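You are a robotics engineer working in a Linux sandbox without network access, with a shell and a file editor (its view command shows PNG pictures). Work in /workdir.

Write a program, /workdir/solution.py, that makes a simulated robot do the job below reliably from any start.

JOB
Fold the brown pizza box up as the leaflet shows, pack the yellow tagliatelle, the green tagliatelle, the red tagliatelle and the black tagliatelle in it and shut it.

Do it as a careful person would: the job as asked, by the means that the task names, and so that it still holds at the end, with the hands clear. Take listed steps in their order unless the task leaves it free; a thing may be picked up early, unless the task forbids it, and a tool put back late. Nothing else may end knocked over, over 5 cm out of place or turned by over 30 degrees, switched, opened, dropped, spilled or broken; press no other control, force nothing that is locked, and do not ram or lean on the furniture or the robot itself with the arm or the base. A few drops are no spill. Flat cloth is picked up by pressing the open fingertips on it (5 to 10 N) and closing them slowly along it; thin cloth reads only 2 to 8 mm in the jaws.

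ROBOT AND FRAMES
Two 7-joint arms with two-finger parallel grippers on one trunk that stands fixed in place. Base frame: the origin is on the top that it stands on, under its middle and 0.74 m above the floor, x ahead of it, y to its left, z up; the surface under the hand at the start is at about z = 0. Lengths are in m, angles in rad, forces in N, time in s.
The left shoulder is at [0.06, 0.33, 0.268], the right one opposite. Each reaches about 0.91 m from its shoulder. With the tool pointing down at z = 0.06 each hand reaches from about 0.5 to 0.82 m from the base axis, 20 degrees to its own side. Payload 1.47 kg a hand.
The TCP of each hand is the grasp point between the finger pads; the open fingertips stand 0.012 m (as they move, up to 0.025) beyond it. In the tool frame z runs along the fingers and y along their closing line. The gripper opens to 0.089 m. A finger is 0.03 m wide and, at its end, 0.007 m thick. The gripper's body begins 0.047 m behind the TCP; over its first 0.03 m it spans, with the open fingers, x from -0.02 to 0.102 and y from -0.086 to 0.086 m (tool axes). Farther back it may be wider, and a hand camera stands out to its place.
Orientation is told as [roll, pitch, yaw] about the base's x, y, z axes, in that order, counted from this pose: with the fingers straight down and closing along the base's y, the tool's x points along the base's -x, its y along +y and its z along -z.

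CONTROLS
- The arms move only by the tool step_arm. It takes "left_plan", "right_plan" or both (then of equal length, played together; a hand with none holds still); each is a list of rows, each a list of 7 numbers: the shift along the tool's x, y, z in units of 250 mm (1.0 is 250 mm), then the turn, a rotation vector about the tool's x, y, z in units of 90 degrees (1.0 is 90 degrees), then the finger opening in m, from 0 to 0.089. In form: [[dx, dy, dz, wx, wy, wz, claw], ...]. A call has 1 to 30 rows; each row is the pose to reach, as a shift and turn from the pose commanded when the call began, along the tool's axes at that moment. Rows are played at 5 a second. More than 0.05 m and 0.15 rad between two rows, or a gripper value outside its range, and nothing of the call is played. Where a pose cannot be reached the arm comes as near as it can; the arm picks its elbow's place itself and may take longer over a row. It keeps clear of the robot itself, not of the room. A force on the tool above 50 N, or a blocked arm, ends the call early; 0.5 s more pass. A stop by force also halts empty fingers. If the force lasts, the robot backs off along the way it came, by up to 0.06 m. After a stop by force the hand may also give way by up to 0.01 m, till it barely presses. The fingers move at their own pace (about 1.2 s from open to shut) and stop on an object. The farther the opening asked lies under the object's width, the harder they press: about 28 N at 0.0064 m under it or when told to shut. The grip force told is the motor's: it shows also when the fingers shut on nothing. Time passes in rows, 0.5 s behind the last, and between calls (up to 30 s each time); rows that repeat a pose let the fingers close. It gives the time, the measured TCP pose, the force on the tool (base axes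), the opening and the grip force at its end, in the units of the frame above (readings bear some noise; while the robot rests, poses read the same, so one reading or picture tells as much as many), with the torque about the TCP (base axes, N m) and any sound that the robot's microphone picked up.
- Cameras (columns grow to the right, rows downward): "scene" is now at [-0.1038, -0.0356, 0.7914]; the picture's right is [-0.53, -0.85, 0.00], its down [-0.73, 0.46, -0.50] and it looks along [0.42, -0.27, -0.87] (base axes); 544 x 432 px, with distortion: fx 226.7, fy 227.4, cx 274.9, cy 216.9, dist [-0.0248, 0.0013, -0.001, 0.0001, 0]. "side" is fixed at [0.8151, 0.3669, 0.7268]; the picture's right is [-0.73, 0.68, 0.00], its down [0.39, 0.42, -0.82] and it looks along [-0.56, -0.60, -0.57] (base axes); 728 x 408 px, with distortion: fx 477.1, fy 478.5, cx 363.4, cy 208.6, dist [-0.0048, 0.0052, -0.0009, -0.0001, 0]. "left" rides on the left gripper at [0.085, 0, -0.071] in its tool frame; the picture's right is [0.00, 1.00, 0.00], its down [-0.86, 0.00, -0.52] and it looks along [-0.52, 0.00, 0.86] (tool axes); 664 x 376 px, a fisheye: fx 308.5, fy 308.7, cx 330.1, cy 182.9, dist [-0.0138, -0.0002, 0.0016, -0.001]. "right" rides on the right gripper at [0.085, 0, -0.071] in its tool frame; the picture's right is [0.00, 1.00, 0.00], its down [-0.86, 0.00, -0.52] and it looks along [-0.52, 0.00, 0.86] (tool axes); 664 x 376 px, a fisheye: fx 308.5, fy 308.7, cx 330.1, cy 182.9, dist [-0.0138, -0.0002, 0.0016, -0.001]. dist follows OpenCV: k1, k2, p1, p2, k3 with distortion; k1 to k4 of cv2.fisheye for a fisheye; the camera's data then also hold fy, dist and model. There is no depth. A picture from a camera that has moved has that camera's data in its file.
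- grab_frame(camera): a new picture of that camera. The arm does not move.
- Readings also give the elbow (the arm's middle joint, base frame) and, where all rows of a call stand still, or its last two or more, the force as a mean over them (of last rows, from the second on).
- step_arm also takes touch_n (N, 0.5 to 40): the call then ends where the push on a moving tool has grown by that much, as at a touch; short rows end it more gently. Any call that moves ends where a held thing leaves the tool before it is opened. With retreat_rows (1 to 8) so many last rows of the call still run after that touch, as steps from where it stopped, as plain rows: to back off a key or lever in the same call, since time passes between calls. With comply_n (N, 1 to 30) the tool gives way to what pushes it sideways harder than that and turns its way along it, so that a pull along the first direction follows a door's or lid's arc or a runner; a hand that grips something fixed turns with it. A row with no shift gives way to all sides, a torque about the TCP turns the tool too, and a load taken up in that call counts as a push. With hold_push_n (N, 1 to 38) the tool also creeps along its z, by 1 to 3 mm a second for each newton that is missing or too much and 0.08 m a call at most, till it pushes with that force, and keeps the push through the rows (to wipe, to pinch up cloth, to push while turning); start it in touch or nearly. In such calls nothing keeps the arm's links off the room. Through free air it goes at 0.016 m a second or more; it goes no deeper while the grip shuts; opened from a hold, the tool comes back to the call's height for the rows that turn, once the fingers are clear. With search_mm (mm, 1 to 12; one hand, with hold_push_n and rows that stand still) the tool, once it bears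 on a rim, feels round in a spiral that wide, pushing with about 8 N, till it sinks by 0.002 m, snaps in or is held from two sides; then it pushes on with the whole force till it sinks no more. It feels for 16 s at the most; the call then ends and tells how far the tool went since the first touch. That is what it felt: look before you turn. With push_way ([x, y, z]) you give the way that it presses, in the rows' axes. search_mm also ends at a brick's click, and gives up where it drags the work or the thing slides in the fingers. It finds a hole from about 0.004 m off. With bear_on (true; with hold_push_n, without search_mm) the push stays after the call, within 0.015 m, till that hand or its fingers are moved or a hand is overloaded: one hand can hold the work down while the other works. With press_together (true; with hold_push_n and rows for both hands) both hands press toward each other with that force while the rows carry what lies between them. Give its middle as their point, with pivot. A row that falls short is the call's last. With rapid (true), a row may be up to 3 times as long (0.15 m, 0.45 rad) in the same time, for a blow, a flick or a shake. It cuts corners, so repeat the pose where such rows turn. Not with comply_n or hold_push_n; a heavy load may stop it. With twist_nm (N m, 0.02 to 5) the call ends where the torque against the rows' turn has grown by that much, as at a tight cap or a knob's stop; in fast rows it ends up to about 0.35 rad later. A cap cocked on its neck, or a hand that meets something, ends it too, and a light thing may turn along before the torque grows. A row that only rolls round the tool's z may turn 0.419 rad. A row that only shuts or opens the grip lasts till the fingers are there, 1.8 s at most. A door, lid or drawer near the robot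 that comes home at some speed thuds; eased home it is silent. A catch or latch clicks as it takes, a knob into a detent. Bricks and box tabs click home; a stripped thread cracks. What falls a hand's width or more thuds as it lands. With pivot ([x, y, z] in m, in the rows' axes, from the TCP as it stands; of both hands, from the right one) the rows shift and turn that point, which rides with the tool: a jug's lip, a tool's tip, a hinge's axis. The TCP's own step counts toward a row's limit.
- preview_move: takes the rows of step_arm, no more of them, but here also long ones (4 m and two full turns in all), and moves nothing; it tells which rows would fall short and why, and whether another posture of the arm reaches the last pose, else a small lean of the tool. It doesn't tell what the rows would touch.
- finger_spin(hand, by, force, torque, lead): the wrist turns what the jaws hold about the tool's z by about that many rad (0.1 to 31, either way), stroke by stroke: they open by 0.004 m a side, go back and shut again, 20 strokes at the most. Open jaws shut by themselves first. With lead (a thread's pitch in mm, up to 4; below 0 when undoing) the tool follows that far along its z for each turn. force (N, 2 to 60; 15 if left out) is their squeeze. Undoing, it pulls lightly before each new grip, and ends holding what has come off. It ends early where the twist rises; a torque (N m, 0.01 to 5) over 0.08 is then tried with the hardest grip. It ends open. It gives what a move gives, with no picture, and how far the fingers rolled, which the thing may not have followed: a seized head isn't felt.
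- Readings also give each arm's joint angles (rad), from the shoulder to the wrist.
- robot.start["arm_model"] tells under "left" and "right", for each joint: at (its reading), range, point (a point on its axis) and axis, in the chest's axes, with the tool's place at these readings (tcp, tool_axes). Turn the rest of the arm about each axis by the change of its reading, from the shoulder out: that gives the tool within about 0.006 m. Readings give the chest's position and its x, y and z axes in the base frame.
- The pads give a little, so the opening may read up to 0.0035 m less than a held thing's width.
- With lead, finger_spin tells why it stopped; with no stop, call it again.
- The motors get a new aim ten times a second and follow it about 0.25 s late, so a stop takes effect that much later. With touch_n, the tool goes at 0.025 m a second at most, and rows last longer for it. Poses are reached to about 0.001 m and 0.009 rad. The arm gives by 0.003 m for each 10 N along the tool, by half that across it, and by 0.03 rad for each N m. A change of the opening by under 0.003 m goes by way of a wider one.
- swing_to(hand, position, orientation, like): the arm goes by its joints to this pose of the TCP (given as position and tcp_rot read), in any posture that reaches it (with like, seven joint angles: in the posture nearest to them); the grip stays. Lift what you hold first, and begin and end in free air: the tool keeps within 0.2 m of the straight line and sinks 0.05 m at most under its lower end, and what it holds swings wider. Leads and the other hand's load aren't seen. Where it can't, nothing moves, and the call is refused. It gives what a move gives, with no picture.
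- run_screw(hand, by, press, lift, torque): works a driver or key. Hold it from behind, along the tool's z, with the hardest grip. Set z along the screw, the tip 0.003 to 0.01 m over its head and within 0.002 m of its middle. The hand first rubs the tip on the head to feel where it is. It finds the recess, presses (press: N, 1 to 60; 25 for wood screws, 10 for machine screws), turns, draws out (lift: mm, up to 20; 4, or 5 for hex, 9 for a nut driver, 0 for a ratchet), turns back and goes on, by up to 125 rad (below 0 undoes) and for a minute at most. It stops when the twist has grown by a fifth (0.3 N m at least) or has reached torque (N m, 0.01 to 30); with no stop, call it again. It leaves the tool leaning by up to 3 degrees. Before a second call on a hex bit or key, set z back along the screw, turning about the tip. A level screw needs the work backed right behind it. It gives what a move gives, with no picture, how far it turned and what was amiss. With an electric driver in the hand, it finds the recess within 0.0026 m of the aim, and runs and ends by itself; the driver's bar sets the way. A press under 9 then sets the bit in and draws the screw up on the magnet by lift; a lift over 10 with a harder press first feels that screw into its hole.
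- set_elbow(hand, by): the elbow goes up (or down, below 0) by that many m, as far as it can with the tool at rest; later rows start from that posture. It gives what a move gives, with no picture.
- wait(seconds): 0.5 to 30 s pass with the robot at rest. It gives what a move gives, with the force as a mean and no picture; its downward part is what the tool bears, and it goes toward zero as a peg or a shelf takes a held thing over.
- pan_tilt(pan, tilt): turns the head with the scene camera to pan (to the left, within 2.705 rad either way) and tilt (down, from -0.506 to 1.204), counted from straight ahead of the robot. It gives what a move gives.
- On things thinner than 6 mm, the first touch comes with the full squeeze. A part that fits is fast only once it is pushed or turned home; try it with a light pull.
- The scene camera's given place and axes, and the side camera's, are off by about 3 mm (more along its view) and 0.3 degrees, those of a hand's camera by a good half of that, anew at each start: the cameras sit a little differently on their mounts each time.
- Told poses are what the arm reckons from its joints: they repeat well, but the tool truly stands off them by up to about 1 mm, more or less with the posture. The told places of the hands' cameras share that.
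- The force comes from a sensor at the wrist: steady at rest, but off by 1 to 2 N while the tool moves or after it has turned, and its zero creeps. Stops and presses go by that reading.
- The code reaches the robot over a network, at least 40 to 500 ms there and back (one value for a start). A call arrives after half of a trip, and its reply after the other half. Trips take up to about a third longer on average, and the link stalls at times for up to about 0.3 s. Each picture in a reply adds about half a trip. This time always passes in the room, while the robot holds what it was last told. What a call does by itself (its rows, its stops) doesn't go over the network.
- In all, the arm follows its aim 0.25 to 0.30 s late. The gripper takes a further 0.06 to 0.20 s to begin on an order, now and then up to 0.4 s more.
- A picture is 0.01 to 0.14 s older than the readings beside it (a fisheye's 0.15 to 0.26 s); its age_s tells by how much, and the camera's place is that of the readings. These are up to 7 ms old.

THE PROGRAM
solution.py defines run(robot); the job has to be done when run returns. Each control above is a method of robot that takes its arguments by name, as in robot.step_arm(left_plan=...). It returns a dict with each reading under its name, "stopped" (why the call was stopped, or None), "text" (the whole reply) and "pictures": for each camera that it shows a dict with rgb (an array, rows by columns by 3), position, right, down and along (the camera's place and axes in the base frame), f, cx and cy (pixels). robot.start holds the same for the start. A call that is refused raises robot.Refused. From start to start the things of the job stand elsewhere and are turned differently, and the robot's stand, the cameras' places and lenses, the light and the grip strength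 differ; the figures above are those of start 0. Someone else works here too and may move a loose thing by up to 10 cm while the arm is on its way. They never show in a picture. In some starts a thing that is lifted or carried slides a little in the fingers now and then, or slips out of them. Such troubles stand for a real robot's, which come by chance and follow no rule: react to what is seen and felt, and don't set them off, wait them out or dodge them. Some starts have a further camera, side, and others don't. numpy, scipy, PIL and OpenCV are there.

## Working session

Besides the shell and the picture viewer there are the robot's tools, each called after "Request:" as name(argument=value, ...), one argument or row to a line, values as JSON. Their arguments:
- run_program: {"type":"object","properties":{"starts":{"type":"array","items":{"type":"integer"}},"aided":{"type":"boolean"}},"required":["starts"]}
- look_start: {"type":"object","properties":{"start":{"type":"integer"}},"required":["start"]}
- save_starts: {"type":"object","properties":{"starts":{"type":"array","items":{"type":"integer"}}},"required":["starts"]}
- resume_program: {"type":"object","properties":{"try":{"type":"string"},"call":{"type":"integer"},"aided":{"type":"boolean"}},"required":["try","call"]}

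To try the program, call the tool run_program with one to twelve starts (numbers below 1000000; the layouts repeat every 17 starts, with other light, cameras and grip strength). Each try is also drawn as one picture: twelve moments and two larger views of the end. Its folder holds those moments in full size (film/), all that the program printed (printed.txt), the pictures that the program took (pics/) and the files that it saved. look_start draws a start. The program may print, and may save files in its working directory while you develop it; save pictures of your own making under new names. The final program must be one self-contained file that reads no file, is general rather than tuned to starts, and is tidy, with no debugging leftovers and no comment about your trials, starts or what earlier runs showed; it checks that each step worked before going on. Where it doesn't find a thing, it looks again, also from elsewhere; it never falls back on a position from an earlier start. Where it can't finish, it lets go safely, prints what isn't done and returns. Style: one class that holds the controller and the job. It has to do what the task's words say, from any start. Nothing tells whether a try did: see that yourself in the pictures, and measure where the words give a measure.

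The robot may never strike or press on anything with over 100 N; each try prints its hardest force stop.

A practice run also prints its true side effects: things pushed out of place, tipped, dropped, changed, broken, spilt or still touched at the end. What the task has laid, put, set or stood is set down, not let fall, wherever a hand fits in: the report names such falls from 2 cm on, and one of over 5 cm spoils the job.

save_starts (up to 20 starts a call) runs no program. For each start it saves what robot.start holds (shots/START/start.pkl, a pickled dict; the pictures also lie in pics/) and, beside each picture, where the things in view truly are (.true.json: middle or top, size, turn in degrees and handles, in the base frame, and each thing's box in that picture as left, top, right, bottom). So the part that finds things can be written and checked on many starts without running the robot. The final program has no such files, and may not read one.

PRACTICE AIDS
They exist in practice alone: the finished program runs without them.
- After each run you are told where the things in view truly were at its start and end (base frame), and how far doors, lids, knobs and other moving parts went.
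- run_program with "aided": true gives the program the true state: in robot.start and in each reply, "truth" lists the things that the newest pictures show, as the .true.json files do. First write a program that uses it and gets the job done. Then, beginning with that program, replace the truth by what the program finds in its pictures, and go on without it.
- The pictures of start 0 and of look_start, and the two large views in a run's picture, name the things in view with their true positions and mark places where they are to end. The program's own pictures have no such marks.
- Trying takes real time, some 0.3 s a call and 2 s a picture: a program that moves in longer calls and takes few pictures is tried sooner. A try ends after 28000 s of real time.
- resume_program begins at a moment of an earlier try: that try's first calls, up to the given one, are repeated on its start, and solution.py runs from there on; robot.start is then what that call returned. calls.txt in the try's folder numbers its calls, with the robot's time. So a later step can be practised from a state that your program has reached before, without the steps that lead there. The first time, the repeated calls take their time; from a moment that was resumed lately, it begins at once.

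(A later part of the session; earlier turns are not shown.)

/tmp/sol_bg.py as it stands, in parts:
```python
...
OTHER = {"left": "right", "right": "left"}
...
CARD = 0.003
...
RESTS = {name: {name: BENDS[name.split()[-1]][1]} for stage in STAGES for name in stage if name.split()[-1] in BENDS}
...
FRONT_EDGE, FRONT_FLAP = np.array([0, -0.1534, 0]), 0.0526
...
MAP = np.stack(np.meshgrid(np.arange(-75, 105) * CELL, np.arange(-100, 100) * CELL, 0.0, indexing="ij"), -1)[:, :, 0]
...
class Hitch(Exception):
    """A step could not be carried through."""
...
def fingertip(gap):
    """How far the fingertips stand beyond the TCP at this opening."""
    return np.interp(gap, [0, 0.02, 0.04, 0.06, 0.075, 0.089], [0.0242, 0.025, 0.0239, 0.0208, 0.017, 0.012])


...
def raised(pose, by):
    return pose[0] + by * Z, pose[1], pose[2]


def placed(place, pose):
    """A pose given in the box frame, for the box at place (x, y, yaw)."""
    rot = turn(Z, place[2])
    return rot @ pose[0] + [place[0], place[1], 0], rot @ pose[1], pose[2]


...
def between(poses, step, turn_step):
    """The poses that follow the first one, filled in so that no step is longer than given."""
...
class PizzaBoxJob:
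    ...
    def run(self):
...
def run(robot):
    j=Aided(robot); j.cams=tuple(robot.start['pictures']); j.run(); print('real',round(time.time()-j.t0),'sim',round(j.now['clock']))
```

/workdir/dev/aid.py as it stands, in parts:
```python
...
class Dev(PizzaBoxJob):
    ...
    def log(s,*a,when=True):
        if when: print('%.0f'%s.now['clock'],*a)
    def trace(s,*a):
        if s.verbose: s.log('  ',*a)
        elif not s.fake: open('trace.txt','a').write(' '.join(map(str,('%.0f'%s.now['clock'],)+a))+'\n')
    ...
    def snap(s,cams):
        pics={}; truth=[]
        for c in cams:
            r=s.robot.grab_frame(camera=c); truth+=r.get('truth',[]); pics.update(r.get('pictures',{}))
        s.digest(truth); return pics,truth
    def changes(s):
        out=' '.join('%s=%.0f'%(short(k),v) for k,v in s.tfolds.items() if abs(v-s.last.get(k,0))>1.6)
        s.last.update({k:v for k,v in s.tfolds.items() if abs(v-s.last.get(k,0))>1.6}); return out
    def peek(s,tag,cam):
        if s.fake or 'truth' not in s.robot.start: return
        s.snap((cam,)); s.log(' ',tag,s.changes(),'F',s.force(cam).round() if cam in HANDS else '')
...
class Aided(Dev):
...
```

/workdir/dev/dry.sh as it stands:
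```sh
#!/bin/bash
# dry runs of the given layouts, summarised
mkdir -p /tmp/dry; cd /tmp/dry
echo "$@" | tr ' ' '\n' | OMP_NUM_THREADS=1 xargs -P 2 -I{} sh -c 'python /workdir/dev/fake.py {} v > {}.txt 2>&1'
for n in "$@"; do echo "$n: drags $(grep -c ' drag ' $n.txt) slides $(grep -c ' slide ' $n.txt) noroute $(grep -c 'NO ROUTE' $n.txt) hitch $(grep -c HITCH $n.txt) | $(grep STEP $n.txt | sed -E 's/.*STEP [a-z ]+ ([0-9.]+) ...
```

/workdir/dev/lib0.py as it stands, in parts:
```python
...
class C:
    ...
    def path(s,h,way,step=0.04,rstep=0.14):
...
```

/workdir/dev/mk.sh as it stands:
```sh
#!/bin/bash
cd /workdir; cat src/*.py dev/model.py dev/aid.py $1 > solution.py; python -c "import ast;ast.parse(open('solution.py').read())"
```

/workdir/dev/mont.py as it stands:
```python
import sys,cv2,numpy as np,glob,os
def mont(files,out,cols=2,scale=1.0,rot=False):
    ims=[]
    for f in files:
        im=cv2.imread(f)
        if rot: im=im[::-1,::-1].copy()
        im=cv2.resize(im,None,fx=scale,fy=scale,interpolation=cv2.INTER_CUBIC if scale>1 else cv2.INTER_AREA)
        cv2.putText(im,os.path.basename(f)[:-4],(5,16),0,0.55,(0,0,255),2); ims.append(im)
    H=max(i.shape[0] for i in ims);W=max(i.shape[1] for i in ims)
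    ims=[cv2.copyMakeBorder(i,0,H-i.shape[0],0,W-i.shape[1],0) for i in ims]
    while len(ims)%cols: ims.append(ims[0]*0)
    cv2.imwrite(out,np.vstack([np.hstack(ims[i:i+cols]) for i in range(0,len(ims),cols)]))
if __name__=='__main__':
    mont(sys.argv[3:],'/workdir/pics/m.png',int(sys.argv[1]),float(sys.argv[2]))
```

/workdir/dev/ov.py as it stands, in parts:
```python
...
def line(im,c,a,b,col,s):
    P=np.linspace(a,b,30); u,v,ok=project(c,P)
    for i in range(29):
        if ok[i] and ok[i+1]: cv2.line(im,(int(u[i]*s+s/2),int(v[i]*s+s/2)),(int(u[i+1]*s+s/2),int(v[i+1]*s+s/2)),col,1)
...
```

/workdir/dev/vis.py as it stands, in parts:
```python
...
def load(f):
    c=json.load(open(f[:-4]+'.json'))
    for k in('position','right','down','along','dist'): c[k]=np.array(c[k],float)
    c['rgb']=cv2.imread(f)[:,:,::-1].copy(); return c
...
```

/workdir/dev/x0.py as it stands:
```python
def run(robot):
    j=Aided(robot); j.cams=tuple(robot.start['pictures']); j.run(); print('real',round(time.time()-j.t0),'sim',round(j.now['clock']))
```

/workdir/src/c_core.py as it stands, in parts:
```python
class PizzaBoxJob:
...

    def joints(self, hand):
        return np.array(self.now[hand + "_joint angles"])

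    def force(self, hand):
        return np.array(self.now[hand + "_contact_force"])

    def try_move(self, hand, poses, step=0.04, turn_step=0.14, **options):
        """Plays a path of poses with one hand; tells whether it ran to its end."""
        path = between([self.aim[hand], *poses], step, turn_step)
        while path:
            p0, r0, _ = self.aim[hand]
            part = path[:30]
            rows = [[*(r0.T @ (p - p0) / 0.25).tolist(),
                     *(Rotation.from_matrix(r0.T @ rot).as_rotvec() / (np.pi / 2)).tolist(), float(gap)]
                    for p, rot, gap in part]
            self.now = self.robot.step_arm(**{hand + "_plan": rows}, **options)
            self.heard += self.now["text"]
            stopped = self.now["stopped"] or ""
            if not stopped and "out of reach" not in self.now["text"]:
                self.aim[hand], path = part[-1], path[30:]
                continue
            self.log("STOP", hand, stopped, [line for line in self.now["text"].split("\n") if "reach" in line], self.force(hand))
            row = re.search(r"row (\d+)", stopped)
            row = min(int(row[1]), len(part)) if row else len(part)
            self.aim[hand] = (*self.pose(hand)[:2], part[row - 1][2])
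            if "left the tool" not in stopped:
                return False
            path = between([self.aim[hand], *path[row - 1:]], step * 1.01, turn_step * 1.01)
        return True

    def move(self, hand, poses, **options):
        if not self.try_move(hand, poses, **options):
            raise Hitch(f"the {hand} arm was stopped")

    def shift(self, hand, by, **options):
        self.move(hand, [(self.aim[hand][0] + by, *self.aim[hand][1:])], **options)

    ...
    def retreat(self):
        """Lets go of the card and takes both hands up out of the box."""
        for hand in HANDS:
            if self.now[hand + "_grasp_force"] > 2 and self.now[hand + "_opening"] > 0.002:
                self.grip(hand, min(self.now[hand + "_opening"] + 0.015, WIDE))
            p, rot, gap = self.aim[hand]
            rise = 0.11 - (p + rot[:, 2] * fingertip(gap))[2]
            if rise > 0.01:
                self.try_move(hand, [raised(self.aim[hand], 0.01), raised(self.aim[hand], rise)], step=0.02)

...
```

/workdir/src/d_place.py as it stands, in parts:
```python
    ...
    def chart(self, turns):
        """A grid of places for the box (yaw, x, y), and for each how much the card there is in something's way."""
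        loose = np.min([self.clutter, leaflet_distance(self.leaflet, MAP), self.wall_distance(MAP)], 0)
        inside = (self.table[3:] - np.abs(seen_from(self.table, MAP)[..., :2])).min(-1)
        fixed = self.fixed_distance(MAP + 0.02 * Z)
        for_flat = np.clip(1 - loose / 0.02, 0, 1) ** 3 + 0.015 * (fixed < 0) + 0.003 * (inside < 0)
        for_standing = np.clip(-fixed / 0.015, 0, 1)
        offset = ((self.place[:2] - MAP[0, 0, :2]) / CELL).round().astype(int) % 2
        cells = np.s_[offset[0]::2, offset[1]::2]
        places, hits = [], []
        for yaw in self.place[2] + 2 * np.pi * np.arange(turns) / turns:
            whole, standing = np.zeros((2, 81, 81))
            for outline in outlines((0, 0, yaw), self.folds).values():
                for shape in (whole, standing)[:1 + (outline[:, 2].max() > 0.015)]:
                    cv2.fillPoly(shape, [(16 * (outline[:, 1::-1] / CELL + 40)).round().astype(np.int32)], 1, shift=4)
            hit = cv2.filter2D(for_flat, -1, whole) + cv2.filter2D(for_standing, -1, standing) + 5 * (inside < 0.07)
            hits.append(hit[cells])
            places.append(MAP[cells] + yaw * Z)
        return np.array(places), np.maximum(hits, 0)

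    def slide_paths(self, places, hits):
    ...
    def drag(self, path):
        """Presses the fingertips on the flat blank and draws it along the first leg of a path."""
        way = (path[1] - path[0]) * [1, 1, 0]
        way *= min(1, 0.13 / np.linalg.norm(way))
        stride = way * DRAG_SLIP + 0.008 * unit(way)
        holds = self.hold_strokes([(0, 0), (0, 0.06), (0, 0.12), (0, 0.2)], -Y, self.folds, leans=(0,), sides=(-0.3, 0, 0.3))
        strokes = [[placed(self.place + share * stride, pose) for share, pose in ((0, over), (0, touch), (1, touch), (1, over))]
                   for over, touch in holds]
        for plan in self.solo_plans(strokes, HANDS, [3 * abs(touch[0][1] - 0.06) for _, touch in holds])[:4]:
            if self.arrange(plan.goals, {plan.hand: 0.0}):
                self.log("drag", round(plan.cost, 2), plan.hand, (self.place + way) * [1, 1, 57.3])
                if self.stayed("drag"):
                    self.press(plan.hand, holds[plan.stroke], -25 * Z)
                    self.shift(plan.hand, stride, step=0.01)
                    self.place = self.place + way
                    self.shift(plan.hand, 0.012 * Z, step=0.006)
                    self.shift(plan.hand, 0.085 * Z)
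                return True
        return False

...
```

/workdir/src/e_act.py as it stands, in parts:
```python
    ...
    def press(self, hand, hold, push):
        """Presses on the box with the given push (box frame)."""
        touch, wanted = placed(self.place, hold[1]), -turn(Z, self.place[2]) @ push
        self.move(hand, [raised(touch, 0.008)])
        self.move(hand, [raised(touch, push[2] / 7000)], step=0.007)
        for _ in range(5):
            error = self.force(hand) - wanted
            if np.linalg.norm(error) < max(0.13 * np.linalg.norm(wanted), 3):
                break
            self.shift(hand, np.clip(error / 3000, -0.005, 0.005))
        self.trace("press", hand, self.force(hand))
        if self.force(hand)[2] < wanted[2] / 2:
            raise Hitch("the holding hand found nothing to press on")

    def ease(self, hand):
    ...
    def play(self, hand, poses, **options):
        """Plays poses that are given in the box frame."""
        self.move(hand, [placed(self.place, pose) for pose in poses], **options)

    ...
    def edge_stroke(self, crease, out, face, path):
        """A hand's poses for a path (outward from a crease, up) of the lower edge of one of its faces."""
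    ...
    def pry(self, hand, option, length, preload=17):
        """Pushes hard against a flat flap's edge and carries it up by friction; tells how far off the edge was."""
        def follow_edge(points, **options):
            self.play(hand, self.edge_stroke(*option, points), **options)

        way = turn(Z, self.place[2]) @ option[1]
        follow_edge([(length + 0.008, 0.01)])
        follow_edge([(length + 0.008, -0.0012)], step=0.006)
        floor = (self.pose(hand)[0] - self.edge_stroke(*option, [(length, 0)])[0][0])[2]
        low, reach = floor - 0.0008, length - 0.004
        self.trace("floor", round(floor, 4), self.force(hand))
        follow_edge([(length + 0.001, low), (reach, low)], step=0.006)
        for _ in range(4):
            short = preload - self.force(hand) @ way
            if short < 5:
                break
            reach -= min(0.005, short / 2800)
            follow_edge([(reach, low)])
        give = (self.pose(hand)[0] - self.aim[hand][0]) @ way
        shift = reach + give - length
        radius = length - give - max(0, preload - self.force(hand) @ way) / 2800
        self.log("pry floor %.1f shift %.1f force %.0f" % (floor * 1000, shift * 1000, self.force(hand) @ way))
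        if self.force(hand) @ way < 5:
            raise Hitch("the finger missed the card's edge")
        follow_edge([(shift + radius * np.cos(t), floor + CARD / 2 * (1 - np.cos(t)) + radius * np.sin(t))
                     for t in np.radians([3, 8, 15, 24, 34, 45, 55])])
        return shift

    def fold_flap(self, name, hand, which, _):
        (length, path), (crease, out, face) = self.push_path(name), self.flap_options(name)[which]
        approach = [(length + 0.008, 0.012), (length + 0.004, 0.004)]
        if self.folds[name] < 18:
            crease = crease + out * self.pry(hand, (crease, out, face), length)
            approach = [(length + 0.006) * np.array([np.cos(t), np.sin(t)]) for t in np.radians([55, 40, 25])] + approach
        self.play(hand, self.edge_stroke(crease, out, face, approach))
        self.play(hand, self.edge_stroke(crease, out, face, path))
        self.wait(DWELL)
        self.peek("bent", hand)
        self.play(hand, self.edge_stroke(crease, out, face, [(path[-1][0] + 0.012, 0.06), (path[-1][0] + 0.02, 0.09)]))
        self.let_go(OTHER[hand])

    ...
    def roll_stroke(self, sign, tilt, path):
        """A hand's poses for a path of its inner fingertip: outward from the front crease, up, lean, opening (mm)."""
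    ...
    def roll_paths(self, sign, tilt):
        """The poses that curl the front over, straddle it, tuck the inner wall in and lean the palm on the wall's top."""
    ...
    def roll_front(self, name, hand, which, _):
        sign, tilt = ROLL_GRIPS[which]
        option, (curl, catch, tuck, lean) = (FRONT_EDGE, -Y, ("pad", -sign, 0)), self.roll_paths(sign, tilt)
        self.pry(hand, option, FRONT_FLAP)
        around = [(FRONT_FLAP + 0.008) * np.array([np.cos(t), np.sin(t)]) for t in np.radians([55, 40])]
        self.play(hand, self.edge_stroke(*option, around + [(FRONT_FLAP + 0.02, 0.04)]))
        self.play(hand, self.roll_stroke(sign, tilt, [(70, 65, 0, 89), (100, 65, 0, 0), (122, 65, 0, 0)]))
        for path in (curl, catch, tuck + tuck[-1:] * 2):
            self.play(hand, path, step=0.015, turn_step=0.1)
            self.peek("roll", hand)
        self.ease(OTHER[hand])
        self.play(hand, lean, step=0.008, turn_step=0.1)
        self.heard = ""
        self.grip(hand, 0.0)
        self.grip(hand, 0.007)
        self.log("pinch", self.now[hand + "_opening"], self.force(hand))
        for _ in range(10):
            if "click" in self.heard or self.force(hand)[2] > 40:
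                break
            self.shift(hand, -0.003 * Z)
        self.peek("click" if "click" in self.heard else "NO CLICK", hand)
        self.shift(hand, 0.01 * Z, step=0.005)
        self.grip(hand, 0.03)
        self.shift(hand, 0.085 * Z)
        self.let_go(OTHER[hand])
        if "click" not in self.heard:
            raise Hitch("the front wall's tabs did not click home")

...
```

```bash
cd /workdir; df -h . | tail -1; python - <<'E'
import glob,json,os
fs=sorted(glob.glob('runs/045_start2/pics/*.png'))
print(len(fs)); print([os.path.basename(f) for f in fs[74:92]])
print(open(fs[80][:-4]+'.json').read()[:600])
E
```

```text
/dev/vda        252G  2.4G   79G   3% /
128
['201_left.png', '202_right.png', '203_scene.png', '204_side.png', '209_left.png', '210_right.png', '211_scene.png', '212_side.png', '226_right.png', '228_right.png', '234_left.png', '235_right.png', '236_scene.png', '237_side.png', '246_left.png', '247_right.png', '248_scene.png', '249_side.png']
{"position": [-0.3981, -0.7732, 0.7576], "right": [0.6491, -0.7607, 0.0], "down": [-0.4873, -0.4158, -0.7679], "along": [0.5841, 0.4984, -0.6406], "f": 506.2, "cx": 274.9, "cy": 216.9, "fy": 507.7, "dist": [-0.0248, 0.0013, -0.001, 0.0001, 0], "model": "radial", "age_s": 0.079}
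```

```bash
cd /workdir/runs/045_start2/pics; python ../../../dev/mont.py 2 1 209_right.png 210_right.png 226_right.png 228_right.png 2>/dev/null || python ../../../dev/mont.py 2 1 209_left.png 210_right.png 226_right.png 228_right.png 234_left.png 235_right.png
```

```text
(no output)
```

View /workdir/pics/m.png

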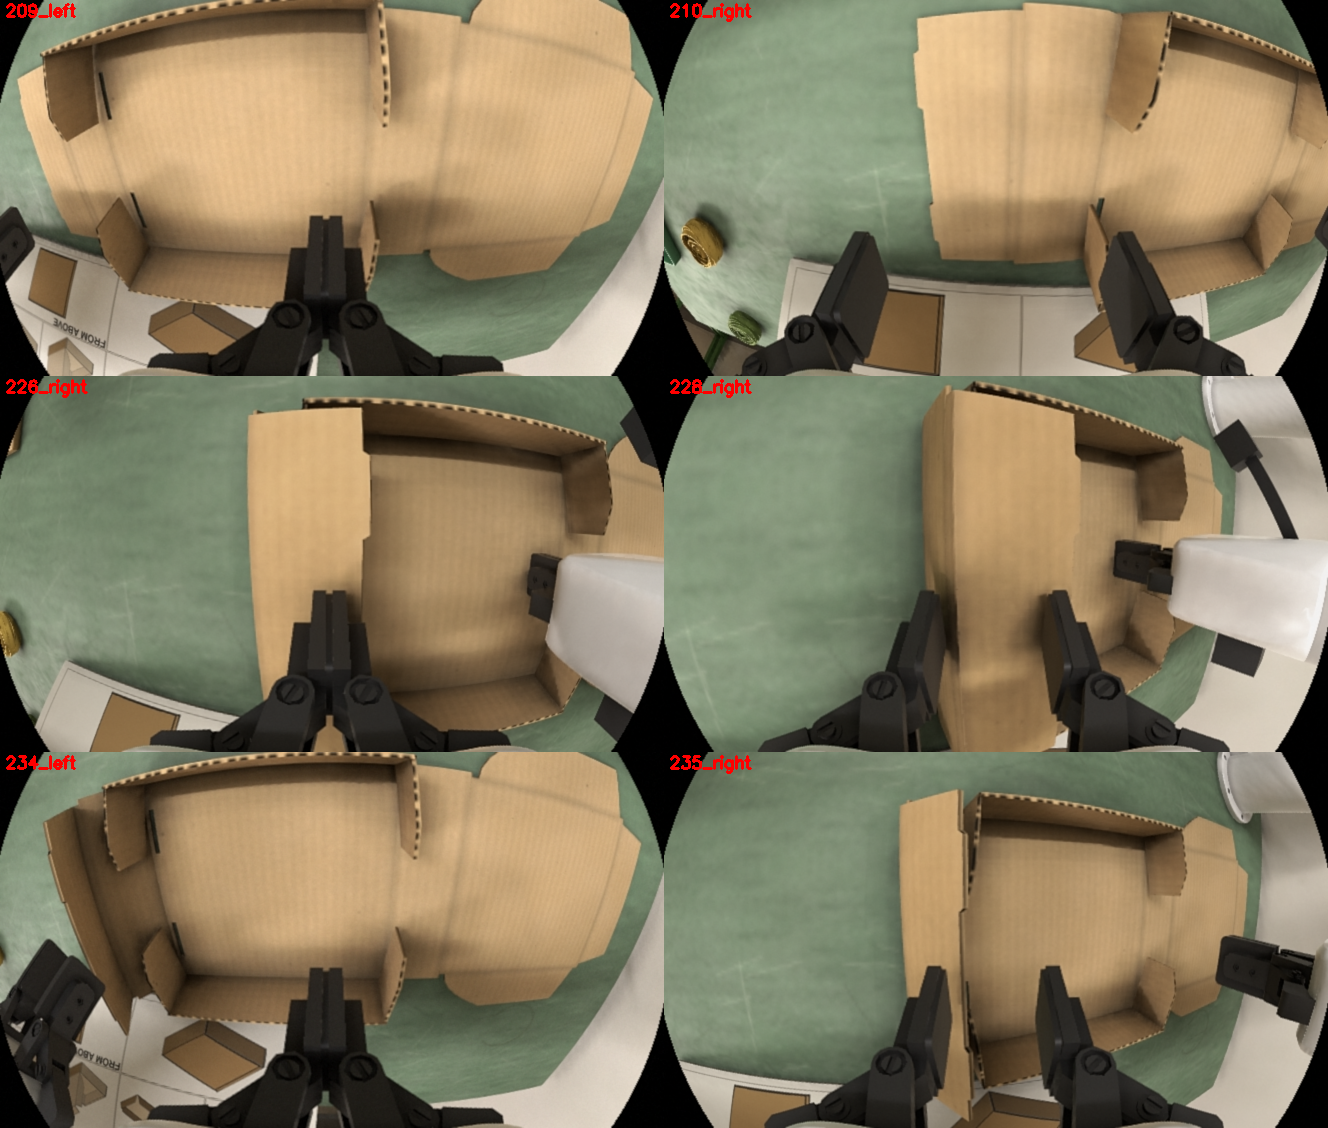

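```bash
cd /workdir; cat dev/x5.py | head -30; grep -h "roll\|click\|STEP inner" runs/045_start1[13]/printed.txt; cat dev/fitc.py | cut -c1-220
```

```text
def run(robot):
    j=Aided(robot); j.probe('begin',('scene','left'))
    if j.leaflet is None: j.leaflet=np.array([0.45,-0.12,-1.57])
    def trial(point,gap,force,d,dyaw,tag,hands=HANDS):
        strokes=[]
        goal=j.place+np.array([*d,0.0])
        for yaw in np.arange(8)*np.pi/4:
            t=placed(j.place,tip_pose([*point,CARD],upright(turn(Z,yaw)@X),gap))
            e=(t[0]+[*d,0],turn(Z,dyaw)@t[1],gap)
            strokes.append([raised(t,0.05),t,e,raised(e,0.05)])
        for cost,h,which,goals in j.solo_plans(strokes,hands)[:3]:
            if j.arrange(goals,{h:gap}): break
        s=strokes[which]; before=j.place.copy()
        j.move(h,[raised(s[1],0.005)]); z=-force/5000
        j.move(h,[raised(s[1],z)],step=0.005)
        z-=(force-j.force(h)[2])/4000; j.move(h,[raised(s[1],z)]); f0=j.force(h)
        j.move(h,[raised(s[2],z)],step=0.012,turn_step=0.05); f1=j.force(h); err=(j.pose(h)[0]-j.aim[h][0])*1000
        j.move(h,[s[3]]); j.digest(robot.grab_frame(camera=h).get('truth',[])); j.digest(robot.grab_frame(camera='scene').get('truth',[]))
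        print(tag,h,'want',d,round(dyaw*57.3),'got',(j.place-before)*[1,1,57.3],'f0',f0,'f1',f1,'err',err)
    trial((0,0.06),0.0,12,(0,0.04),0,'shut12')
    trial((0,0.06),0.0,25,(0,0.04),0,'shut25')
    trial((0,0.06),0.0,5,(0,0.04),0,'shut5')
    trial((0,0.06),0.06,10,(0.02,0.0),0,'open x')
    trial((0,0.24),0.0,10,(0.03,0.0),0,'lid x')
    trial((0,0.06),0.08,10,(0,0.0),-0.2,'open turn')
    trial((0,0.12),0.08,10,(0,0.0),0.2,'open turn back wall')
    trial((0,0.12),0.0,10,(0,0.0),-0.2,'shut turn back wall')
    trial((0,0.12),0.08,4,(0,0.0),0.2,'open turn back wall 4')
280 STEP inner wall 2.87 right 0 [0.007 0.079 0.031]
300   roll FW=62 WT=17 IW=82 RFE=85 LFE=85 F [-0. -2.  4.]
303   roll FW=80 WT=11 RS=83 RFE=88 LS=83 LFE=88 F [-1. -2.  4.]
307   roll FW=90 WT=36 IW=117 RS=86 RFE=90 LS=86 LFE=90 F [ 8. -0. 17.]
322   click WT=81 IW=100 RS=89 LS=89 F [ 6. -6. 36.]
456 STEP inner wall 1.64 right 0 [0.    0.072 0.027]
481   roll FW=61 WT=13 IW=87 F [-2. -1.  2.]
484   roll FW=77 WT=7 F [-2. -1. -0.]
489   roll FW=91 WT=56 IW=123 RS=87 RFE=90 LFE=90 F [ 1. -0.  4.]
505   click WT=80 IW=100 LS=89 F [ -3. -12.  35.]
import numpy as np,glob,pickle,sys
from scipy.optimize import nnls
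np.set_printoptions(linewidth=200,suppress=True,precision=3)
exec(open('/workdir/src/a_head.py').read()+open('/workdir/src/b_kin.py').read())
st=pickle.load(open('/workdir/shots/0/start.pkl','rb')); arms={h:read_arm(st,h) for h in HANDS}
D=[eval(l) for f in sorted(glob.glob('/workdir/runs/*/comp.txt')) for l in open(f)]
A=[];b=[]
for h,q,F,M,e,r in D:
    p,R,_,J=forward(arms[h],np.array(q)); w=np.r_[F,M]; tau=J.T@w
    cols=[J[:,j]*tau[j] for j in range(7)]
    cols+=[np.r_[R[:,2]*(R[:,2]@F),0,0,0],np.r_[F-R[:,2]*(R[:,2]@F),0,0,0],np.r_[0,0,0,M]]
    W=np.array([1,1,1,.1,.1,.1])
    A.append(np.array(cols).T*W[:,None]); b.append(np.r_[e,r]*W)
A=np.array(A);b=np.array(b)
for use in(range(7),range(7,10),range(10)):
    x,res=nnls(A.reshape(-1,10)[:,use],b.ravel()); print(x*1000,res/np.sqrt(b.size)*1000)
for d,a,bb in list(zip(D,A,b))[-int(sys.argv[1]):]: print(d[0],np.array(d[2]),np.array(d[3]),bb*1000,a@x*1000)
```

```bash
cd /workdir; python - <<'E'
import pickle
d=pickle.load(open('runs/045_start2/look017.pkl','rb')); print(d['tag'],d['place'],d['tplace'],d['leaflet'])
open('dev/x6.py','w').write('''def run(robot):
    j=Aided(robot); j.place=np.array(%r); j.tfolds=%r
    curl,catch,tuck,lean=j.roll_paths(1,0.35); h='right'
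    j.aim[h]=placed(j.place,catch[-1])
    for k,pose in enumerate(between([catch[-1]]+tuck,0.008,0.06)):
        ok=j.try_move(h,[placed(j.place,pose)]); j.snap((h,)); j.snap(('left',)) if k%%3==0 else 0
        print(k,(pose[0]*1000).round(),round(pose[2]*1000),round(j.now[h+'_opening']*1000),j.changes(),j.force(h).round(),np.array(j.now[h+'_moment']).round(1),j.force('left').round(),((j.tplace-j.place)*[1000,1000,57]).round(1))
        if not ok or np.linalg.norm(j.force(h))>40: break
'''%(d['tplace'],d['tfolds']))
E
dev/mk.sh dev/x6.py
```

```text
before inner wall [0.291, -0.021, 0.047381135398761945] [0.291, -0.021, 0.047381135398761945] [0.513, -0.166, -1.6580627893946132]
```

Request:
resume_program(
  try="045_start2",
  call=206,
  aided=true,
)

```text
start 2: the program ran to its end; ended at 306 s after 35 calls; force stops 0; side effects: tasting box is still touched; tasting box front is still touched; tasting box inner is still touched; picture: runs/046_start2/film.png
truly, at the start (base frame, m): brown pizza box middle [0.11, -0.165, 0.002], turned 2.0 degrees; yellow tagliatelle middle [0.391, -0.491, 0.014], turned 91.0 degrees; brown pizza box inside top [0.11, -0.163, 0.003], turned 2.0 degrees; green tagliatelle middle [0.557, -0.528, 0.014], turned 1.0 degrees; red tagliatelle middle [0.14, -0.466, 0.026], turned 175.0 degrees; black tagliatelle middle [0.147, -0.554, 0.026], turned -145.0 degrees; leaflet middle [0.51, -0.165, 0.133], turned -94.0 degrees; brown pizza box right back ear middle [0.224, -0.038, 0.002], turned to 0.0 degrees (shut 90.0, open 0.0); brown pizza box right side middle [0.228, -0.161, 0.002], turned to 0.0 degrees (shut 90.0, open 0.0); pasta board middle [0.093, -0.514, 0.006], turned -85.0 degrees; brown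 pizza box right lid wing middle [0.21, 0.083, 0.002], turned to 0.0 degrees (shut 90.0, open 0.0); brown pizza box right front ear middle [0.232, -0.283, 0.002], turned to -0.0 degrees (shut 90.0, open 0.0); brown pizza box back wall middle [0.106, -0.041, 0.002], turned to -0.0 degrees (shut 90.0, open 0.0); crumb tray middle [0.37, -0.62, 0.01], turned -3.0 degrees; brown pizza box lid middle [0.102, 0.077, 0.002], turned to 0.0 degrees (shut 90.0, open 0.0)
truly, at the end (base frame, m): brown pizza box middle [0.292, -0.022, 0.002], turned 3.0 degrees; yellow tagliatelle middle [0.391, -0.491, 0.014], turned 91.0 degrees; brown pizza box inside top [0.292, -0.02, 0.003], turned 3.0 degrees; green tagliatelle middle [0.557, -0.528, 0.014], turned 1.0 degrees; red tagliatelle middle [0.14, -0.466, 0.026], turned 175.0 degrees; black tagliatelle middle [0.147, -0.554, 0.026], turned -145.0 degrees; brown pizza box wall top middle [0.296, -0.115, 0.056], turned to 57.9 degrees (shut 90.0, open 0.0); brown pizza box inner wall middle [0.296, -0.112, 0.032], turned to 121.4 degrees (shut 90.0, open 0.0); brown pizza box front wall middle [0.297, -0.118, 0.028], turned to 90.5 degrees (shut 90.0, open 0.0); brown pizza box back wall middle [0.287, 0.101, 0.002], turned to -0.0 degrees (shut 90.0, open 0.0); brown pizza box right front ear middle [0.36, -0.112, 0.029], turned to 90.0 degrees (shut 90.0, open 0.0); brown pizza box left back ear middle [0.225, 0.072, 0.029], turned to 83.6 degrees (shut 90.0, open 0.0); brown pizza box right back ear middle [0.352, 0.078, 0.029], turned to 82.4 degrees (shut 90.0, open 0.0); brown pizza box left front ear middle [0.233, -0.118, 0.029], turned to 90.0 degrees (shut 90.0, open 0.0); brown pizza box left side middle [0.2, -0.026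, 0.028], turned to 87.7 degrees (shut 90.0, open 0.0); brown pizza box right side middle [0.385, -0.018, 0.028], turned to 87.7 degrees (shut 90.0, open 0.0)
truly, parts that move: brown pizza box right back ear turns from 90 (shut) to 0 (open) degrees: 0 at the start, -19.4 to 160 on the way, 82.4 at the end; brown pizza box right side turns from 90 (shut) to 0 (open) degrees: 0 at the start, 0 to 144.7 on the way, 87.7 at the end; brown pizza box right lid wing turns from 90 (shut) to 0 (open) degrees: 0 at the start, 0 to 0 on the way, 0 at the end; brown pizza box right front ear turns from 90 (shut) to 0 (open) degrees: -0 at the start, -19.1 to 160.6 on the way, 90 at the end; brown pizza box back wall turns from 90 (shut) to 0 (open) degrees: -0 at the start, -0.1 to 0.4 on the way, -0 at the end; brown pizza box lid turns from 90 (shut) to 0 (open) degrees: 0 at the start, -0.4 to 0 on the way, -0 at the end; brown pizza box front wall turns from 90 (shut) to 0 (open) degrees: -0 at the start, -0.2 to 90.8 on the way, 90.5 at the end; brown pizza box wall top turns from 90 (shut) to 0 (open) degrees: -0 at the start, -0.5 to 57.9 on the way, 57.9 at the end
0 [  8. -96.  79.] 42 42 FW=87 WT=8 IW=80 RS=84 RFE=89 RBE=83 LS=85 LFE=89 LBE=84 [-2. -2.  2.] [0. 0. 0.] [-2.  8. 34.] [ 1.  -3.   0.2]
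1 [  8. -91.  79.] 42 42 FW=90 [-1. -3.  2.] [0. 0. 0.] [-2.  7. 35.] [ 1.  -3.   0.3]
284 STOP right stopped in row 1 (right hand): the held thing left the tool; the commanded pose is now the measured one [] [-0.7 -0.9  1.9]
2 [  8. -90.  76.] 40 40 IW=86 RFE=91 LFE=92 [ 0. -4.  5.] [-0.1 -0.1  0. ] [-2.  1.  3.] [ 1.  -2.   0.3]
3 [  8. -89.  72.] 40 40 IW=90 RFE=94 LFE=95 [-0. -4.  5.] [-0. -0.  0.] [-1.  1.  3.] [ 1.  -2.   0.3]
4 [  8. -90.  66.] 38 36 IW=108 RFE=90 LFE=90 [-0. -0.  3.] [ 0.2 -0.1 -0. ] [-0.  1.  3.] [1.  3.  0.3]
290 STOP right stopped in row 1 (right hand): the held thing left the tool; the commanded pose is now the measured one [] [-0.4  0.2  2.5]
5 [  8. -91.  60.] 38 38 IW=115 [0. 1. 3.] [ 0.1 -0.1  0. ] [-1. -0.  0.] [1.  3.  0.3]
6 [  8. -93.  53.] 30 32 WT=16 IW=120 [-1.  4.  8.] [ 0.1 -0.1  0.1] [-0. -0.  1.] [1.  1.  0.3]
7 [  8. -93.  52.] 18 27 WT=23 IW=123 RS=86 [-1.  0.  8.] [-0.2  0.   0. ] [-0.  0.  1.] [1.  1.  0.3]
8 [  8. -92.  52.] 18 22 WT=30 IW=125 [-0. -0.  8.] [-0.  -0.1  0. ] [-0. -0.  0.] [1.  1.  0.3]
9 [  9. -92.  51.] 18 21 WT=33 [-0. -1.  8.] [ 0. -0.  0.] [-0. -0.  0.] [1.  1.  0.3]
10 [  9. -92.  51.] 18 20 LS=87 [0. 2. 7.] [ 0.2 -0.1 -0. ] [-0. -0.  1.] [1.  1.  0.3]
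11 [  8. -92.  51.] 9 16 WT=44 RS=87 [-0. -1.  4.] [-0.1  0.   0. ] [-0. -0.  1.] [ 1.  -1.   0.3]
12 [  8. -93.  50.] 9 12 WT=53 IW=122 [-0.  0.  3.] [0.  0.  0.1] [-0. -0.  0.] [ 1.  -1.   0.1]
13 [  8. -93.  50.] 0 9 WT=58 [-0. -1.  2.] [-0.1 -0.  -0. ] [-0. -0.  0.] [ 1.  -1.   0.1]
```

```bash
cd /workdir; python - <<'E'
import pickle,numpy as np
for k in (0,3,4,14,16,17,18,19,20):
    d=pickle.load(open('runs/045_start6/look%03d.pkl'%k,'rb')) if k else None
    if d is None: continue
    t={t['name']:t for t in d['truth']}
    print(k,d['tag'],round(d['clock']),np.round(np.array(d['tplace'])*[1,1,57.3],3),[(n[:5],t[n]['centre'][:2],t[n]['yaw']) for n in('leaflet','pasta board','red tagliatelle') if n in t])
E
awk '$2>250 && $2<272' runs/045_start6/calls.txt | tr '\n' ';'; grep -n "^239\|^24[0-9]" runs/045_start6/trace.txt | cut -c1-150 | head -20
```

```text
3 before slide 61 [0.187 0.134 9.223] [('red t', [0.222, -0.136], 169.0)]
4 moved 70 [ 0.25   0.13  19.119] [('leafl', [0.489, 0.166], -82.0), ('red t', [0.222, -0.136], 169.0)]
14 moved 206 [ 0.23   0.129 19.08 ] [('leafl', [0.489, 0.166], -82.0), ('red t', [0.222, -0.136], 169.0)]
16 after 239 [ 0.23   0.129 19.119] [('leafl', [0.489, 0.166], -82.0), ('red t', [0.222, -0.136], 169.0)]
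17 before slide 254 [ 0.23   0.129 19.119] [('leafl', [0.489, 0.166], -82.0), ('red t', [0.222, -0.136], 169.0)]
18 after 271 [ 0.297  0.297 22.914] [('leafl', [0.548, 0.196], -80.0), ('red t', [0.222, -0.136], 169.0)]
19 before slide 283 [ 0.3    0.297 23.451] [('red t', [0.222, -0.136], 169.0)]
20 moved 303 [  0.26    0.32  153.041] [('leafl', [0.548, 0.196], -80.0), ('red t', [0.267, -0.165], 165.0)]
182 250.4 s swing_to;183 252.6 s swing_to;184 254.3 s step_arm;185 254.6 s grab_frame;186 255.0 s grab_frame;187 255.3 s grab_frame;188 255.7 s grab_frame;189 258.2 s step_arm;190 260.1 s step_arm;191 267.2 s step_arm;192 269.5 s step_arm;193 271.3 s step_arm;194 271.5 s grab_frame;195 271.9 s grab_frame;40:239 here None inf
41:239 candidate [ 0.21   0.13  29.119] [1.357] 1.7463991227949627 None
42:239 candidate [ 0.25   0.13  19.119] [2.157] 1.1110168481104659 None
43:239 candidate [  0.27    0.39  339.142] [1.864] 1.6809645265866369 2.8180640514703073
44:239 candidate [  0.29   0.43 309.14] [1.427] 2.175672478529403 1.5097642996601377
45:239 candidate [ 0.17   0.15  49.121] [1.089] 2.61603090817132 None
46:239 candidate [  0.25    0.45  289.139] [1.431] 2.513740908892654 1.3891536978002539
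47:239 candidate [ 0.27   0.09  19.119] [1.136] 2.524636331021424 2.984666380143379
48:239 candidate [  0.27    0.41  329.141] [1.671] 1.9759525421765507 2.6639473316942026
```

```bash
cd /workdir; python - <<'E'
def sub(f,a,b,n=1):
    s=open(f).read(); assert s.count(a)>=1,(f,a); open(f,'w').write(s.replace(a,b) if n==0 else s.replace(a,b,n))
sub('src/c_core.py','''                self.aim[hand], path = part[-1], path[30:]
                continue
''','''                self.aim[hand] = (*self.pose(hand)[:2], part[-1][2]) if "hold_push_n" in options else part[-1]
                path = path[30:]
                continue
''')
sub('src/c_core.py','''            self.aim[hand] = (*self.pose(hand)[:2], part[row - 1][2])
            if "left''','''            self.aim[hand] = (*self.pose(hand)[:2], part[row - 1][2])
            if "measured one" in stopped:
                self.aim[OTHER[hand]] = (*self.pose(OTHER[hand])[:2], self.aim[OTHER[hand]][2])
            if "left''')
sub('src/c_core.py','''self.log("STOP", hand, stopped, [line for line in self.now["text"].split("\\n") if "reach" in line], self.force(hand))''',
'''self.log("STOP", hand, stopped[:11] + stopped[28:90], [line[-40:] for line in self.now["text"].split("\\n") if "reach" in line], when="as was asked" not in stopped)''')
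sub('src/e_act.py','''        self.move(hand, [raised(touch, 0.008)])
        self.move(hand, [raised(touch, push[2] / 7000)], step=0.007)
''','''        self.move(hand, [raised(touch, 0.008)])
        landing = self.tip(hand)
        self.move(hand, [raised(touch, push[2] / 7000)], step=0.007)
''')
sub('src/e_act.py','''        self.trace("press", hand, self.force(hand))
        if self.force(hand)[2] < wanted[2] / 2:
            raise Hitch("the holding hand found nothing to press on")
''','''        self.trace("press", hand, self.force(hand), 1000 * (self.tip(hand) - landing))
        if self.force(hand)[2] < wanted[2] / 2:
            raise Hitch("the holding hand found nothing to press on")
        slip = (self.tip(hand) - landing) * [1, 1, 0]
        self.place = self.place + slip * max(0, 1 - 0.001 / max(np.linalg.norm(slip), 1e-6))
''')
sub('src/c_core.py','''    def joints(self, hand):''','''    def tip(self, hand):
        p, rot, gap = self.pose(hand)
        return p + rot[:, 2] * fingertip(gap)

    def joints(self, hand):''')
sub('src/c_core.py','''            p, rot, gap = self.aim[hand]
            rise = 0.11 - (p + rot[:, 2] * fingertip(gap))[2]
''','''            rise = 0.11 - self.tip(hand)[2]
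''')
sub('src/e_act.py','''        """Pushes hard against a flat flap's edge and carries it up by friction; tells how far off the edge was."""''','''        """Feels for a flat flap's edge, pushes hard against it and carries it up by friction."""''')
sub('src/e_act.py','''        follow_edge([(length + 0.008, 0.01)])
        follow_edge([(length + 0.008, -0.0012)], step=0.006)
''','''        follow_edge([(length + 0.011, 0.01)])
        follow_edge([(length + 0.011, -0.0012)], step=0.006)
''')
sub('src/e_act.py','''        follow_edge([(shift + radius * np.cos(t), floor + CARD / 2 * (1 - np.cos(t)) + radius * np.sin(t))
                     for t in np.radians([3, 8, 15, 24, 34, 45, 55])])
        return shift
''','''        self.place = self.place + shift * way
        follow_edge([(radius * np.cos(t), floor + CARD / 2 * (1 - np.cos(t)) + radius * np.sin(t))
                     for t in np.radians([3, 8, 15, 24, 34, 45, 55])])
''')
sub('src/e_act.py','''            crease = crease + out * self.pry(hand, (crease, out, face), length)
''','''            self.pry(hand, (crease, out, face), length)
''')
sub('src/e_act.py','''        self.pry(hand, option, FRONT_FLAP)
        around = [(FRONT_FLAP + 0.008) * np.array([np.cos(t), np.sin(t)]) for t in np.radians([55, 40])]
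        self.play(hand, self.edge_stroke(*option, around + [(FRONT_FLAP + 0.02, 0.04)]))
        self.play(hand, self.roll_stroke(sign, tilt, [(70, 65, 0, 89), (100, 65, 0, 0), (122, 65, 0, 0)]))
        for path in (curl, catch, tuck + tuck[-1:] * 2):
            self.play(hand, path, step=0.015, turn_step=0.1)
            self.peek("roll", hand)
''','''        if sum(self.folds[part] for part in RESTS[name]) < 18:
            self.pry(hand, option, FRONT_FLAP)
            around = [(FRONT_FLAP + 0.008) * np.array([np.cos(t), np.sin(t)]) for t in np.radians([55, 40])]
            self.play(hand, self.edge_stroke(*option, around + [(FRONT_FLAP + 0.02, 0.04)]))
            self.play(hand, self.roll_stroke(sign, tilt, [(70, 65, 0, 89), (100, 65, 0, 0), (122, 65, 0, 0)]))
        else:
            self.play(hand, self.roll_stroke(sign, tilt, [(122, 110, 0, 0)]))
        if self.folds["front wall"] > 5 or self.folds["inner wall"] > 60:
            lift = [(122, 25, 0, 0), (100, 3, 0, 0), (55, 3, 0, 0), (42, 14, 0, 0), (25, 30, 0, 0), (8, 38, 0, 0), (90, 45, 0, 0)]
            self.play(hand, self.roll_stroke(sign, tilt, lift), step=0.012)
            curl = curl[4:]
        for path in (curl, catch):
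            self.play(hand, path, step=0.015, turn_step=0.1)
            self.peek("roll", hand)
        self.play(hand, tuck + tuck[-1:] * 2, step=0.005, turn_step=0.04)
        self.peek("roll", hand)
''')
sub('src/d_place.py','''                    self.press(plan.hand, holds[plan.stroke], -25 * Z)
                    self.shift(plan.hand, stride, step=0.01)
''','''                    self.press(plan.hand, holds[plan.stroke], -20 * Z)
                    self.shift(plan.hand, stride, step=0.006, hold_push_n=22, push_way=(-self.aim[plan.hand][1][2]).tolist())
''')
sub('src/d_place.py','''        for_flat = np.clip(1 - loose / 0.02, 0, 1) ** 3 + 0.015 * (fixed < 0) + 0.003 * (inside < 0)
        for_standing = np.clip(-fixed / 0.015, 0, 1)
''','''        nuisance = (loose < 0.002) + 0.015 * (fixed < 0) + 0.003 * (inside < 0)
''')
sub('src/d_place.py','''        places, hits = [], []
''','''        places, hits, gaps = [], [], []
''')
sub('src/d_place.py','''            whole, standing = np.zeros((2, 81, 81))
''','''            whole, standing = np.zeros((2, 81, 81), np.uint8)
''')
sub('src/d_place.py','''            hit = cv2.filter2D(for_flat, -1, whole) + cv2.filter2D(for_standing, -1, standing) + 5 * (inside < 0.07)
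            hits.append(hit[cells])
            places.append(MAP[cells] + yaw * Z)
        return np.array(places), np.maximum(hits, 0)
''','''            gap = cv2.erode(loose.astype("f4"), whole - cv2.erode(whole, None))
            gaps.append(np.minimum(gap, cv2.erode(fixed.astype("f4"), standing) if standing.any() else 1)[cells])
            hits.append((cv2.filter2D(nuisance, -1, whole.astype(float)) + 5 * (inside < 0.07))[cells])
            places.append(MAP[cells] + yaw * Z)
        gaps, start = np.array(gaps), np.linalg.norm(places[0][..., :2] - self.place[:2], axis=-1).argmin()
        blocked = gaps < min(0.001, gaps.flat[start] - 0.001)
        return np.array(places), np.maximum(hits, 0) + 1.5 * np.clip(1 - gaps / 0.02, 0, 2) ** 2 + 200 * blocked
''')
E
dev/mk.sh dev/x0.py; (dev/dry.sh 6 14 0 13 1 7 8 9 12 16 > /tmp/dry.out 2>&1 &) ; python - <<'E'
import pickle,numpy as np
for k in (38,39,40,41):
    d=pickle.load(open('runs/045_start11/look%03d.pkl'%k,'rb'))
    t={t['name']:t for t in d['truth']}
    print(k,d['tag'],round(d['clock']),[(n[:5],t[n]['centre'],t[n]['yaw']) for n in('yellow tagliatelle',) if n in t])
E
grep grasp runs/045_start11/trace.txt; cat dev/vis.py; python - <<'E'
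import pickle,numpy as np
np.set_printoptions(precision=2,suppress=True)
for n in range(17):
    s=pickle.load(open('/workdir/shots/%d/start.pkl'%n,'rb')); p=s['pictures']
    print(n,np.array(s['left_position']),np.array(s['left_tcp_rot'])[2].round(1),np.array(s['right_position']),np.array(s['right_tcp_rot'])[2].round(1),'scene',np.array(p['scene']['position']),round(p['scene']['f']),'side',np.array(p['side']['position']) if 'side' in p else None)
E
```

```text
38 moved 575 [('yello', [0.438, -0.37, 0.014], 73.0)]
39 before nest yellow 584 [('yello', [0.438, -0.37, 0.014], 73.0)]
40 packed 591 [('yello', [0.457, -0.451, 0.014], 71.0)]
41 before nest yellow 595 [('yello', [0.457, -0.451, 0.014], 71.0)]
590 grasp 0.0493 0.0 [ 0.2  0.  -0.1]
601 grasp 0.0539 18.1 [0.2 0.2 0.4]
632 grasp 0.0548 17.7 [ 0.1 -0.1 -0.1]
660 grasp 0.0548 23.1 [0.  0.  0.7]
687 grasp 0.0548 23.4 [-0.2  0.   0.5]
import numpy as np,cv2,json,glob,pickle
def load(f):
    c=json.load(open(f[:-4]+'.json'))
    for k in('position','right','down','along','dist'): c[k]=np.array(c[k],float)
    c['rgb']=cv2.imread(f)[:,:,::-1].copy(); return c
def project(c,P):
    d=np.asarray(P,float)-c['position']; x=d@c['right'];y=d@c['down'];z=d@c['along']; k=c['dist']
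    if c['model']=='fisheye':
        r=np.hypot(x,y)+1e-12; t=np.arctan2(r,z); t2=t*t
        s=t*(1+t2*(k[0]+t2*(k[1]+t2*(k[2]+t2*k[3]))))/r
        u,v=x*s,y*s; ok=t<1.05
    else:
        ok=z>0.02; z=np.where(ok,z,1); x=x/z;y=y/z; r2=x*x+y*y; ok&=r2<3
        g=1+r2*(k[0]+r2*(k[1]+r2*k[4])); u=x*g+2*k[2]*x*y+k[3]*(r2+2*x*x); v=y*g+k[2]*(r2+2*y*y)+2*k[3]*x*y
    u=c['cx']+c['f']*u; v=c['cy']+c['fy']*v
    H,W=c['rgb'].shape[:2]
    return u,v,ok&(u>=0)&(v>=0)&(u<=W-1)&(v<=H-1)
def ortho(c,o,yaw,xr,yr,res,z=0.003):
    # image: columns = box x, rows = -box y
    xs=np.arange(xr[0],xr[1],res); ys=np.arange(yr[1],yr[0],-res); X,Y=np.meshgrid(xs,ys)
    cs,sn=np.cos(yaw),np.sin(yaw)
    P=np.stack([o[0]+cs*X-sn*Y,o[1]+sn*X+cs*Y,X*0+z],-1)
    u,v,ok=project(c,P)
    im=cv2.remap(c['rgb'],u.astype('f4'),v.astype('f4'),cv2.INTER_CUBIC); im[~ok]=0
    return im
def grid(im,xr,yr,res,step=0.02):
    im=im.copy()
    for x in np.arange(np.ceil(xr[0]/step)*step,xr[1],step):
        u=int(round((x-xr[0])/res)); cv2.line(im,(u,0),(u,6),(255,0,0),1); cv2.putText(im,'%d'%round(x*1000),(u-10,16),0,0.33,(255,255,0),1)
        for y in np.arange(np.ceil(yr[0]/step)*step,yr[1],step):
            v=int(round((yr[1]-y)/res)); cv2.circle(im,(u,v),1,(255,0,0),-1)
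    for y in np.arange(np.ceil(yr[0]/step)*step,yr[1],step):
        v=int(round((yr[1]-y)/res)); cv2.putText(im,'%d'%round(y*1000),(0,v+4),0,0.33,(255,255,0),1)
    return im
0 [ 0.38 -0.07  0.32] 0.0 [ 0.07 -0.73  0.34] -0.0 scene [-0.1  -0.04  0.79] 227 side [0.82 0.37 0.73]
1 [ 0.46 -0.03  0.34] 0.0 [ 0.07 -0.73  0.3 ] 0.0 scene [ 1.46 -0.23  1.45] 566 side [-0.25  0.24  0.91]
2 [ 0.46 -0.07  0.23] -0.0 [ 0.07 -0.73  0.31] 0.0 scene [-0.4  -0.77  0.76] 506 side [-0.31  0.38  0.73]
3 [ 0.39 -0.07  0.34] 0.0 [ 0.37 -0.54  0.34] 0.0 scene [ 0.96 -0.67  0.69] 436 side [ 0.52 -1.69  1.05]
4 [ 0.39 -0.03  0.26] 0.0 [ 0.38 -0.51  0.34] 0.0 scene [ 0.86 -0.58  0.75] 436 side [-0.84 -0.32  1.56]
5 [ 0.39 -0.04  0.33] -0.0 [ 0.07 -0.73  0.26] -0.0 scene [-0.11 -0.04  0.79] 292 side [ 1.07 -0.41  0.75]
6 [0.39 0.05 0.29] 0.0 [ 0.42 -0.34  0.31] 0.0 scene [-0.1   0.    0.79] 272 side [1.11 0.33 0.7 ]
7 [ 0.39 -0.07  0.34] 0.0 [ 0.07 -0.73  0.34] 0.0 scene [0.97 0.04 0.86] 396 side [-0.3   0.31  0.86]
8 [ 0.39 -0.03  0.33] 0.0 [ 0.07 -0.73  0.26] 0.0 scene [ 1.   -0.56  0.7 ] 469 side [-0.38  0.34  0.7 ]
9 [ 0.39 -0.07  0.33] 0.0 [ 0.07 -0.73  0.33] 0.0 scene [ 1.06 -0.04  0.74] 408 side [-0.23 -1.05  1.19]
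10 [ 0.46 -0.01  0.3 ] 0.0 [ 0.07 -0.73  0.29] 0.0 scene [-0.26  0.28  0.94] 349 side [ 0.89 -0.3   0.97]
11 [ 0.46 -0.01  0.26] 0.0 [ 0.07 -0.73  0.34] 0.0 scene [ 1.16 -0.3   1.15] 566 side [-0.21  0.26  0.9 ]
12 [ 0.39 -0.04  0.33] 0.0 [ 0.07 -0.73  0.23] 0.0 scene [ 0.92 -0.5   0.86] 479 side [-0.34  0.29  0.8 ]
13 [ 0.49 -0.01  0.3 ] 0.0 [ 0.07 -0.73  0.34] 0.0 scene [ 1.1  -0.52  1.2 ] 566 side [-0.42  0.3   0.67]
14 [0.39 0.06 0.32] 0.0 [ 0.39 -0.25  0.32] 0.0 scene [-0.29 -0.47  0.88] 427 side [ 1.29 -0.21  0.97]
15 [ 0.46 -0.01  0.26] 0.0 [ 0.07 -0.73  0.24] 0.0 scene [ 1.05 -0.44  0.73] 453 side [-1.11 -2.61  0.89]
16 [ 0.39 -0.04  0.24] 0.0 [ 0.07 -0.73  0.33] 0.0 scene [-0.17  0.22  0.97] 354 side [ 0.9  -0.54  0.88]
```

```bash
cd /workdir; cat > /tmp/c1.py <<'E'
import pickle,numpy as np,cv2,sys
sys.path.insert(0,'/workdir/dev')
rows=[]
for n in range(17):
    s=pickle.load(open('/workdir/shots/%d/start.pkl'%n,'rb')); p=s['pictures']
    ims=[cv2.resize(p[c]['rgb'][:,:,::-1],(230,150),interpolation=cv2.INTER_AREA) for c in('scene','left','right')]
    cv2.putText(ims[0],str(n),(3,15),0,0.6,(0,0,255),2)
    rows.append(np.hstack(ims))
rows.append(rows[0]*0)
cv2.imwrite('/workdir/pics/m.png',np.vstack([np.hstack(rows[i:i+2]) for i in range(0,18,2)]))
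E
python /tmp/c1.py
```

```text
(no output)
```

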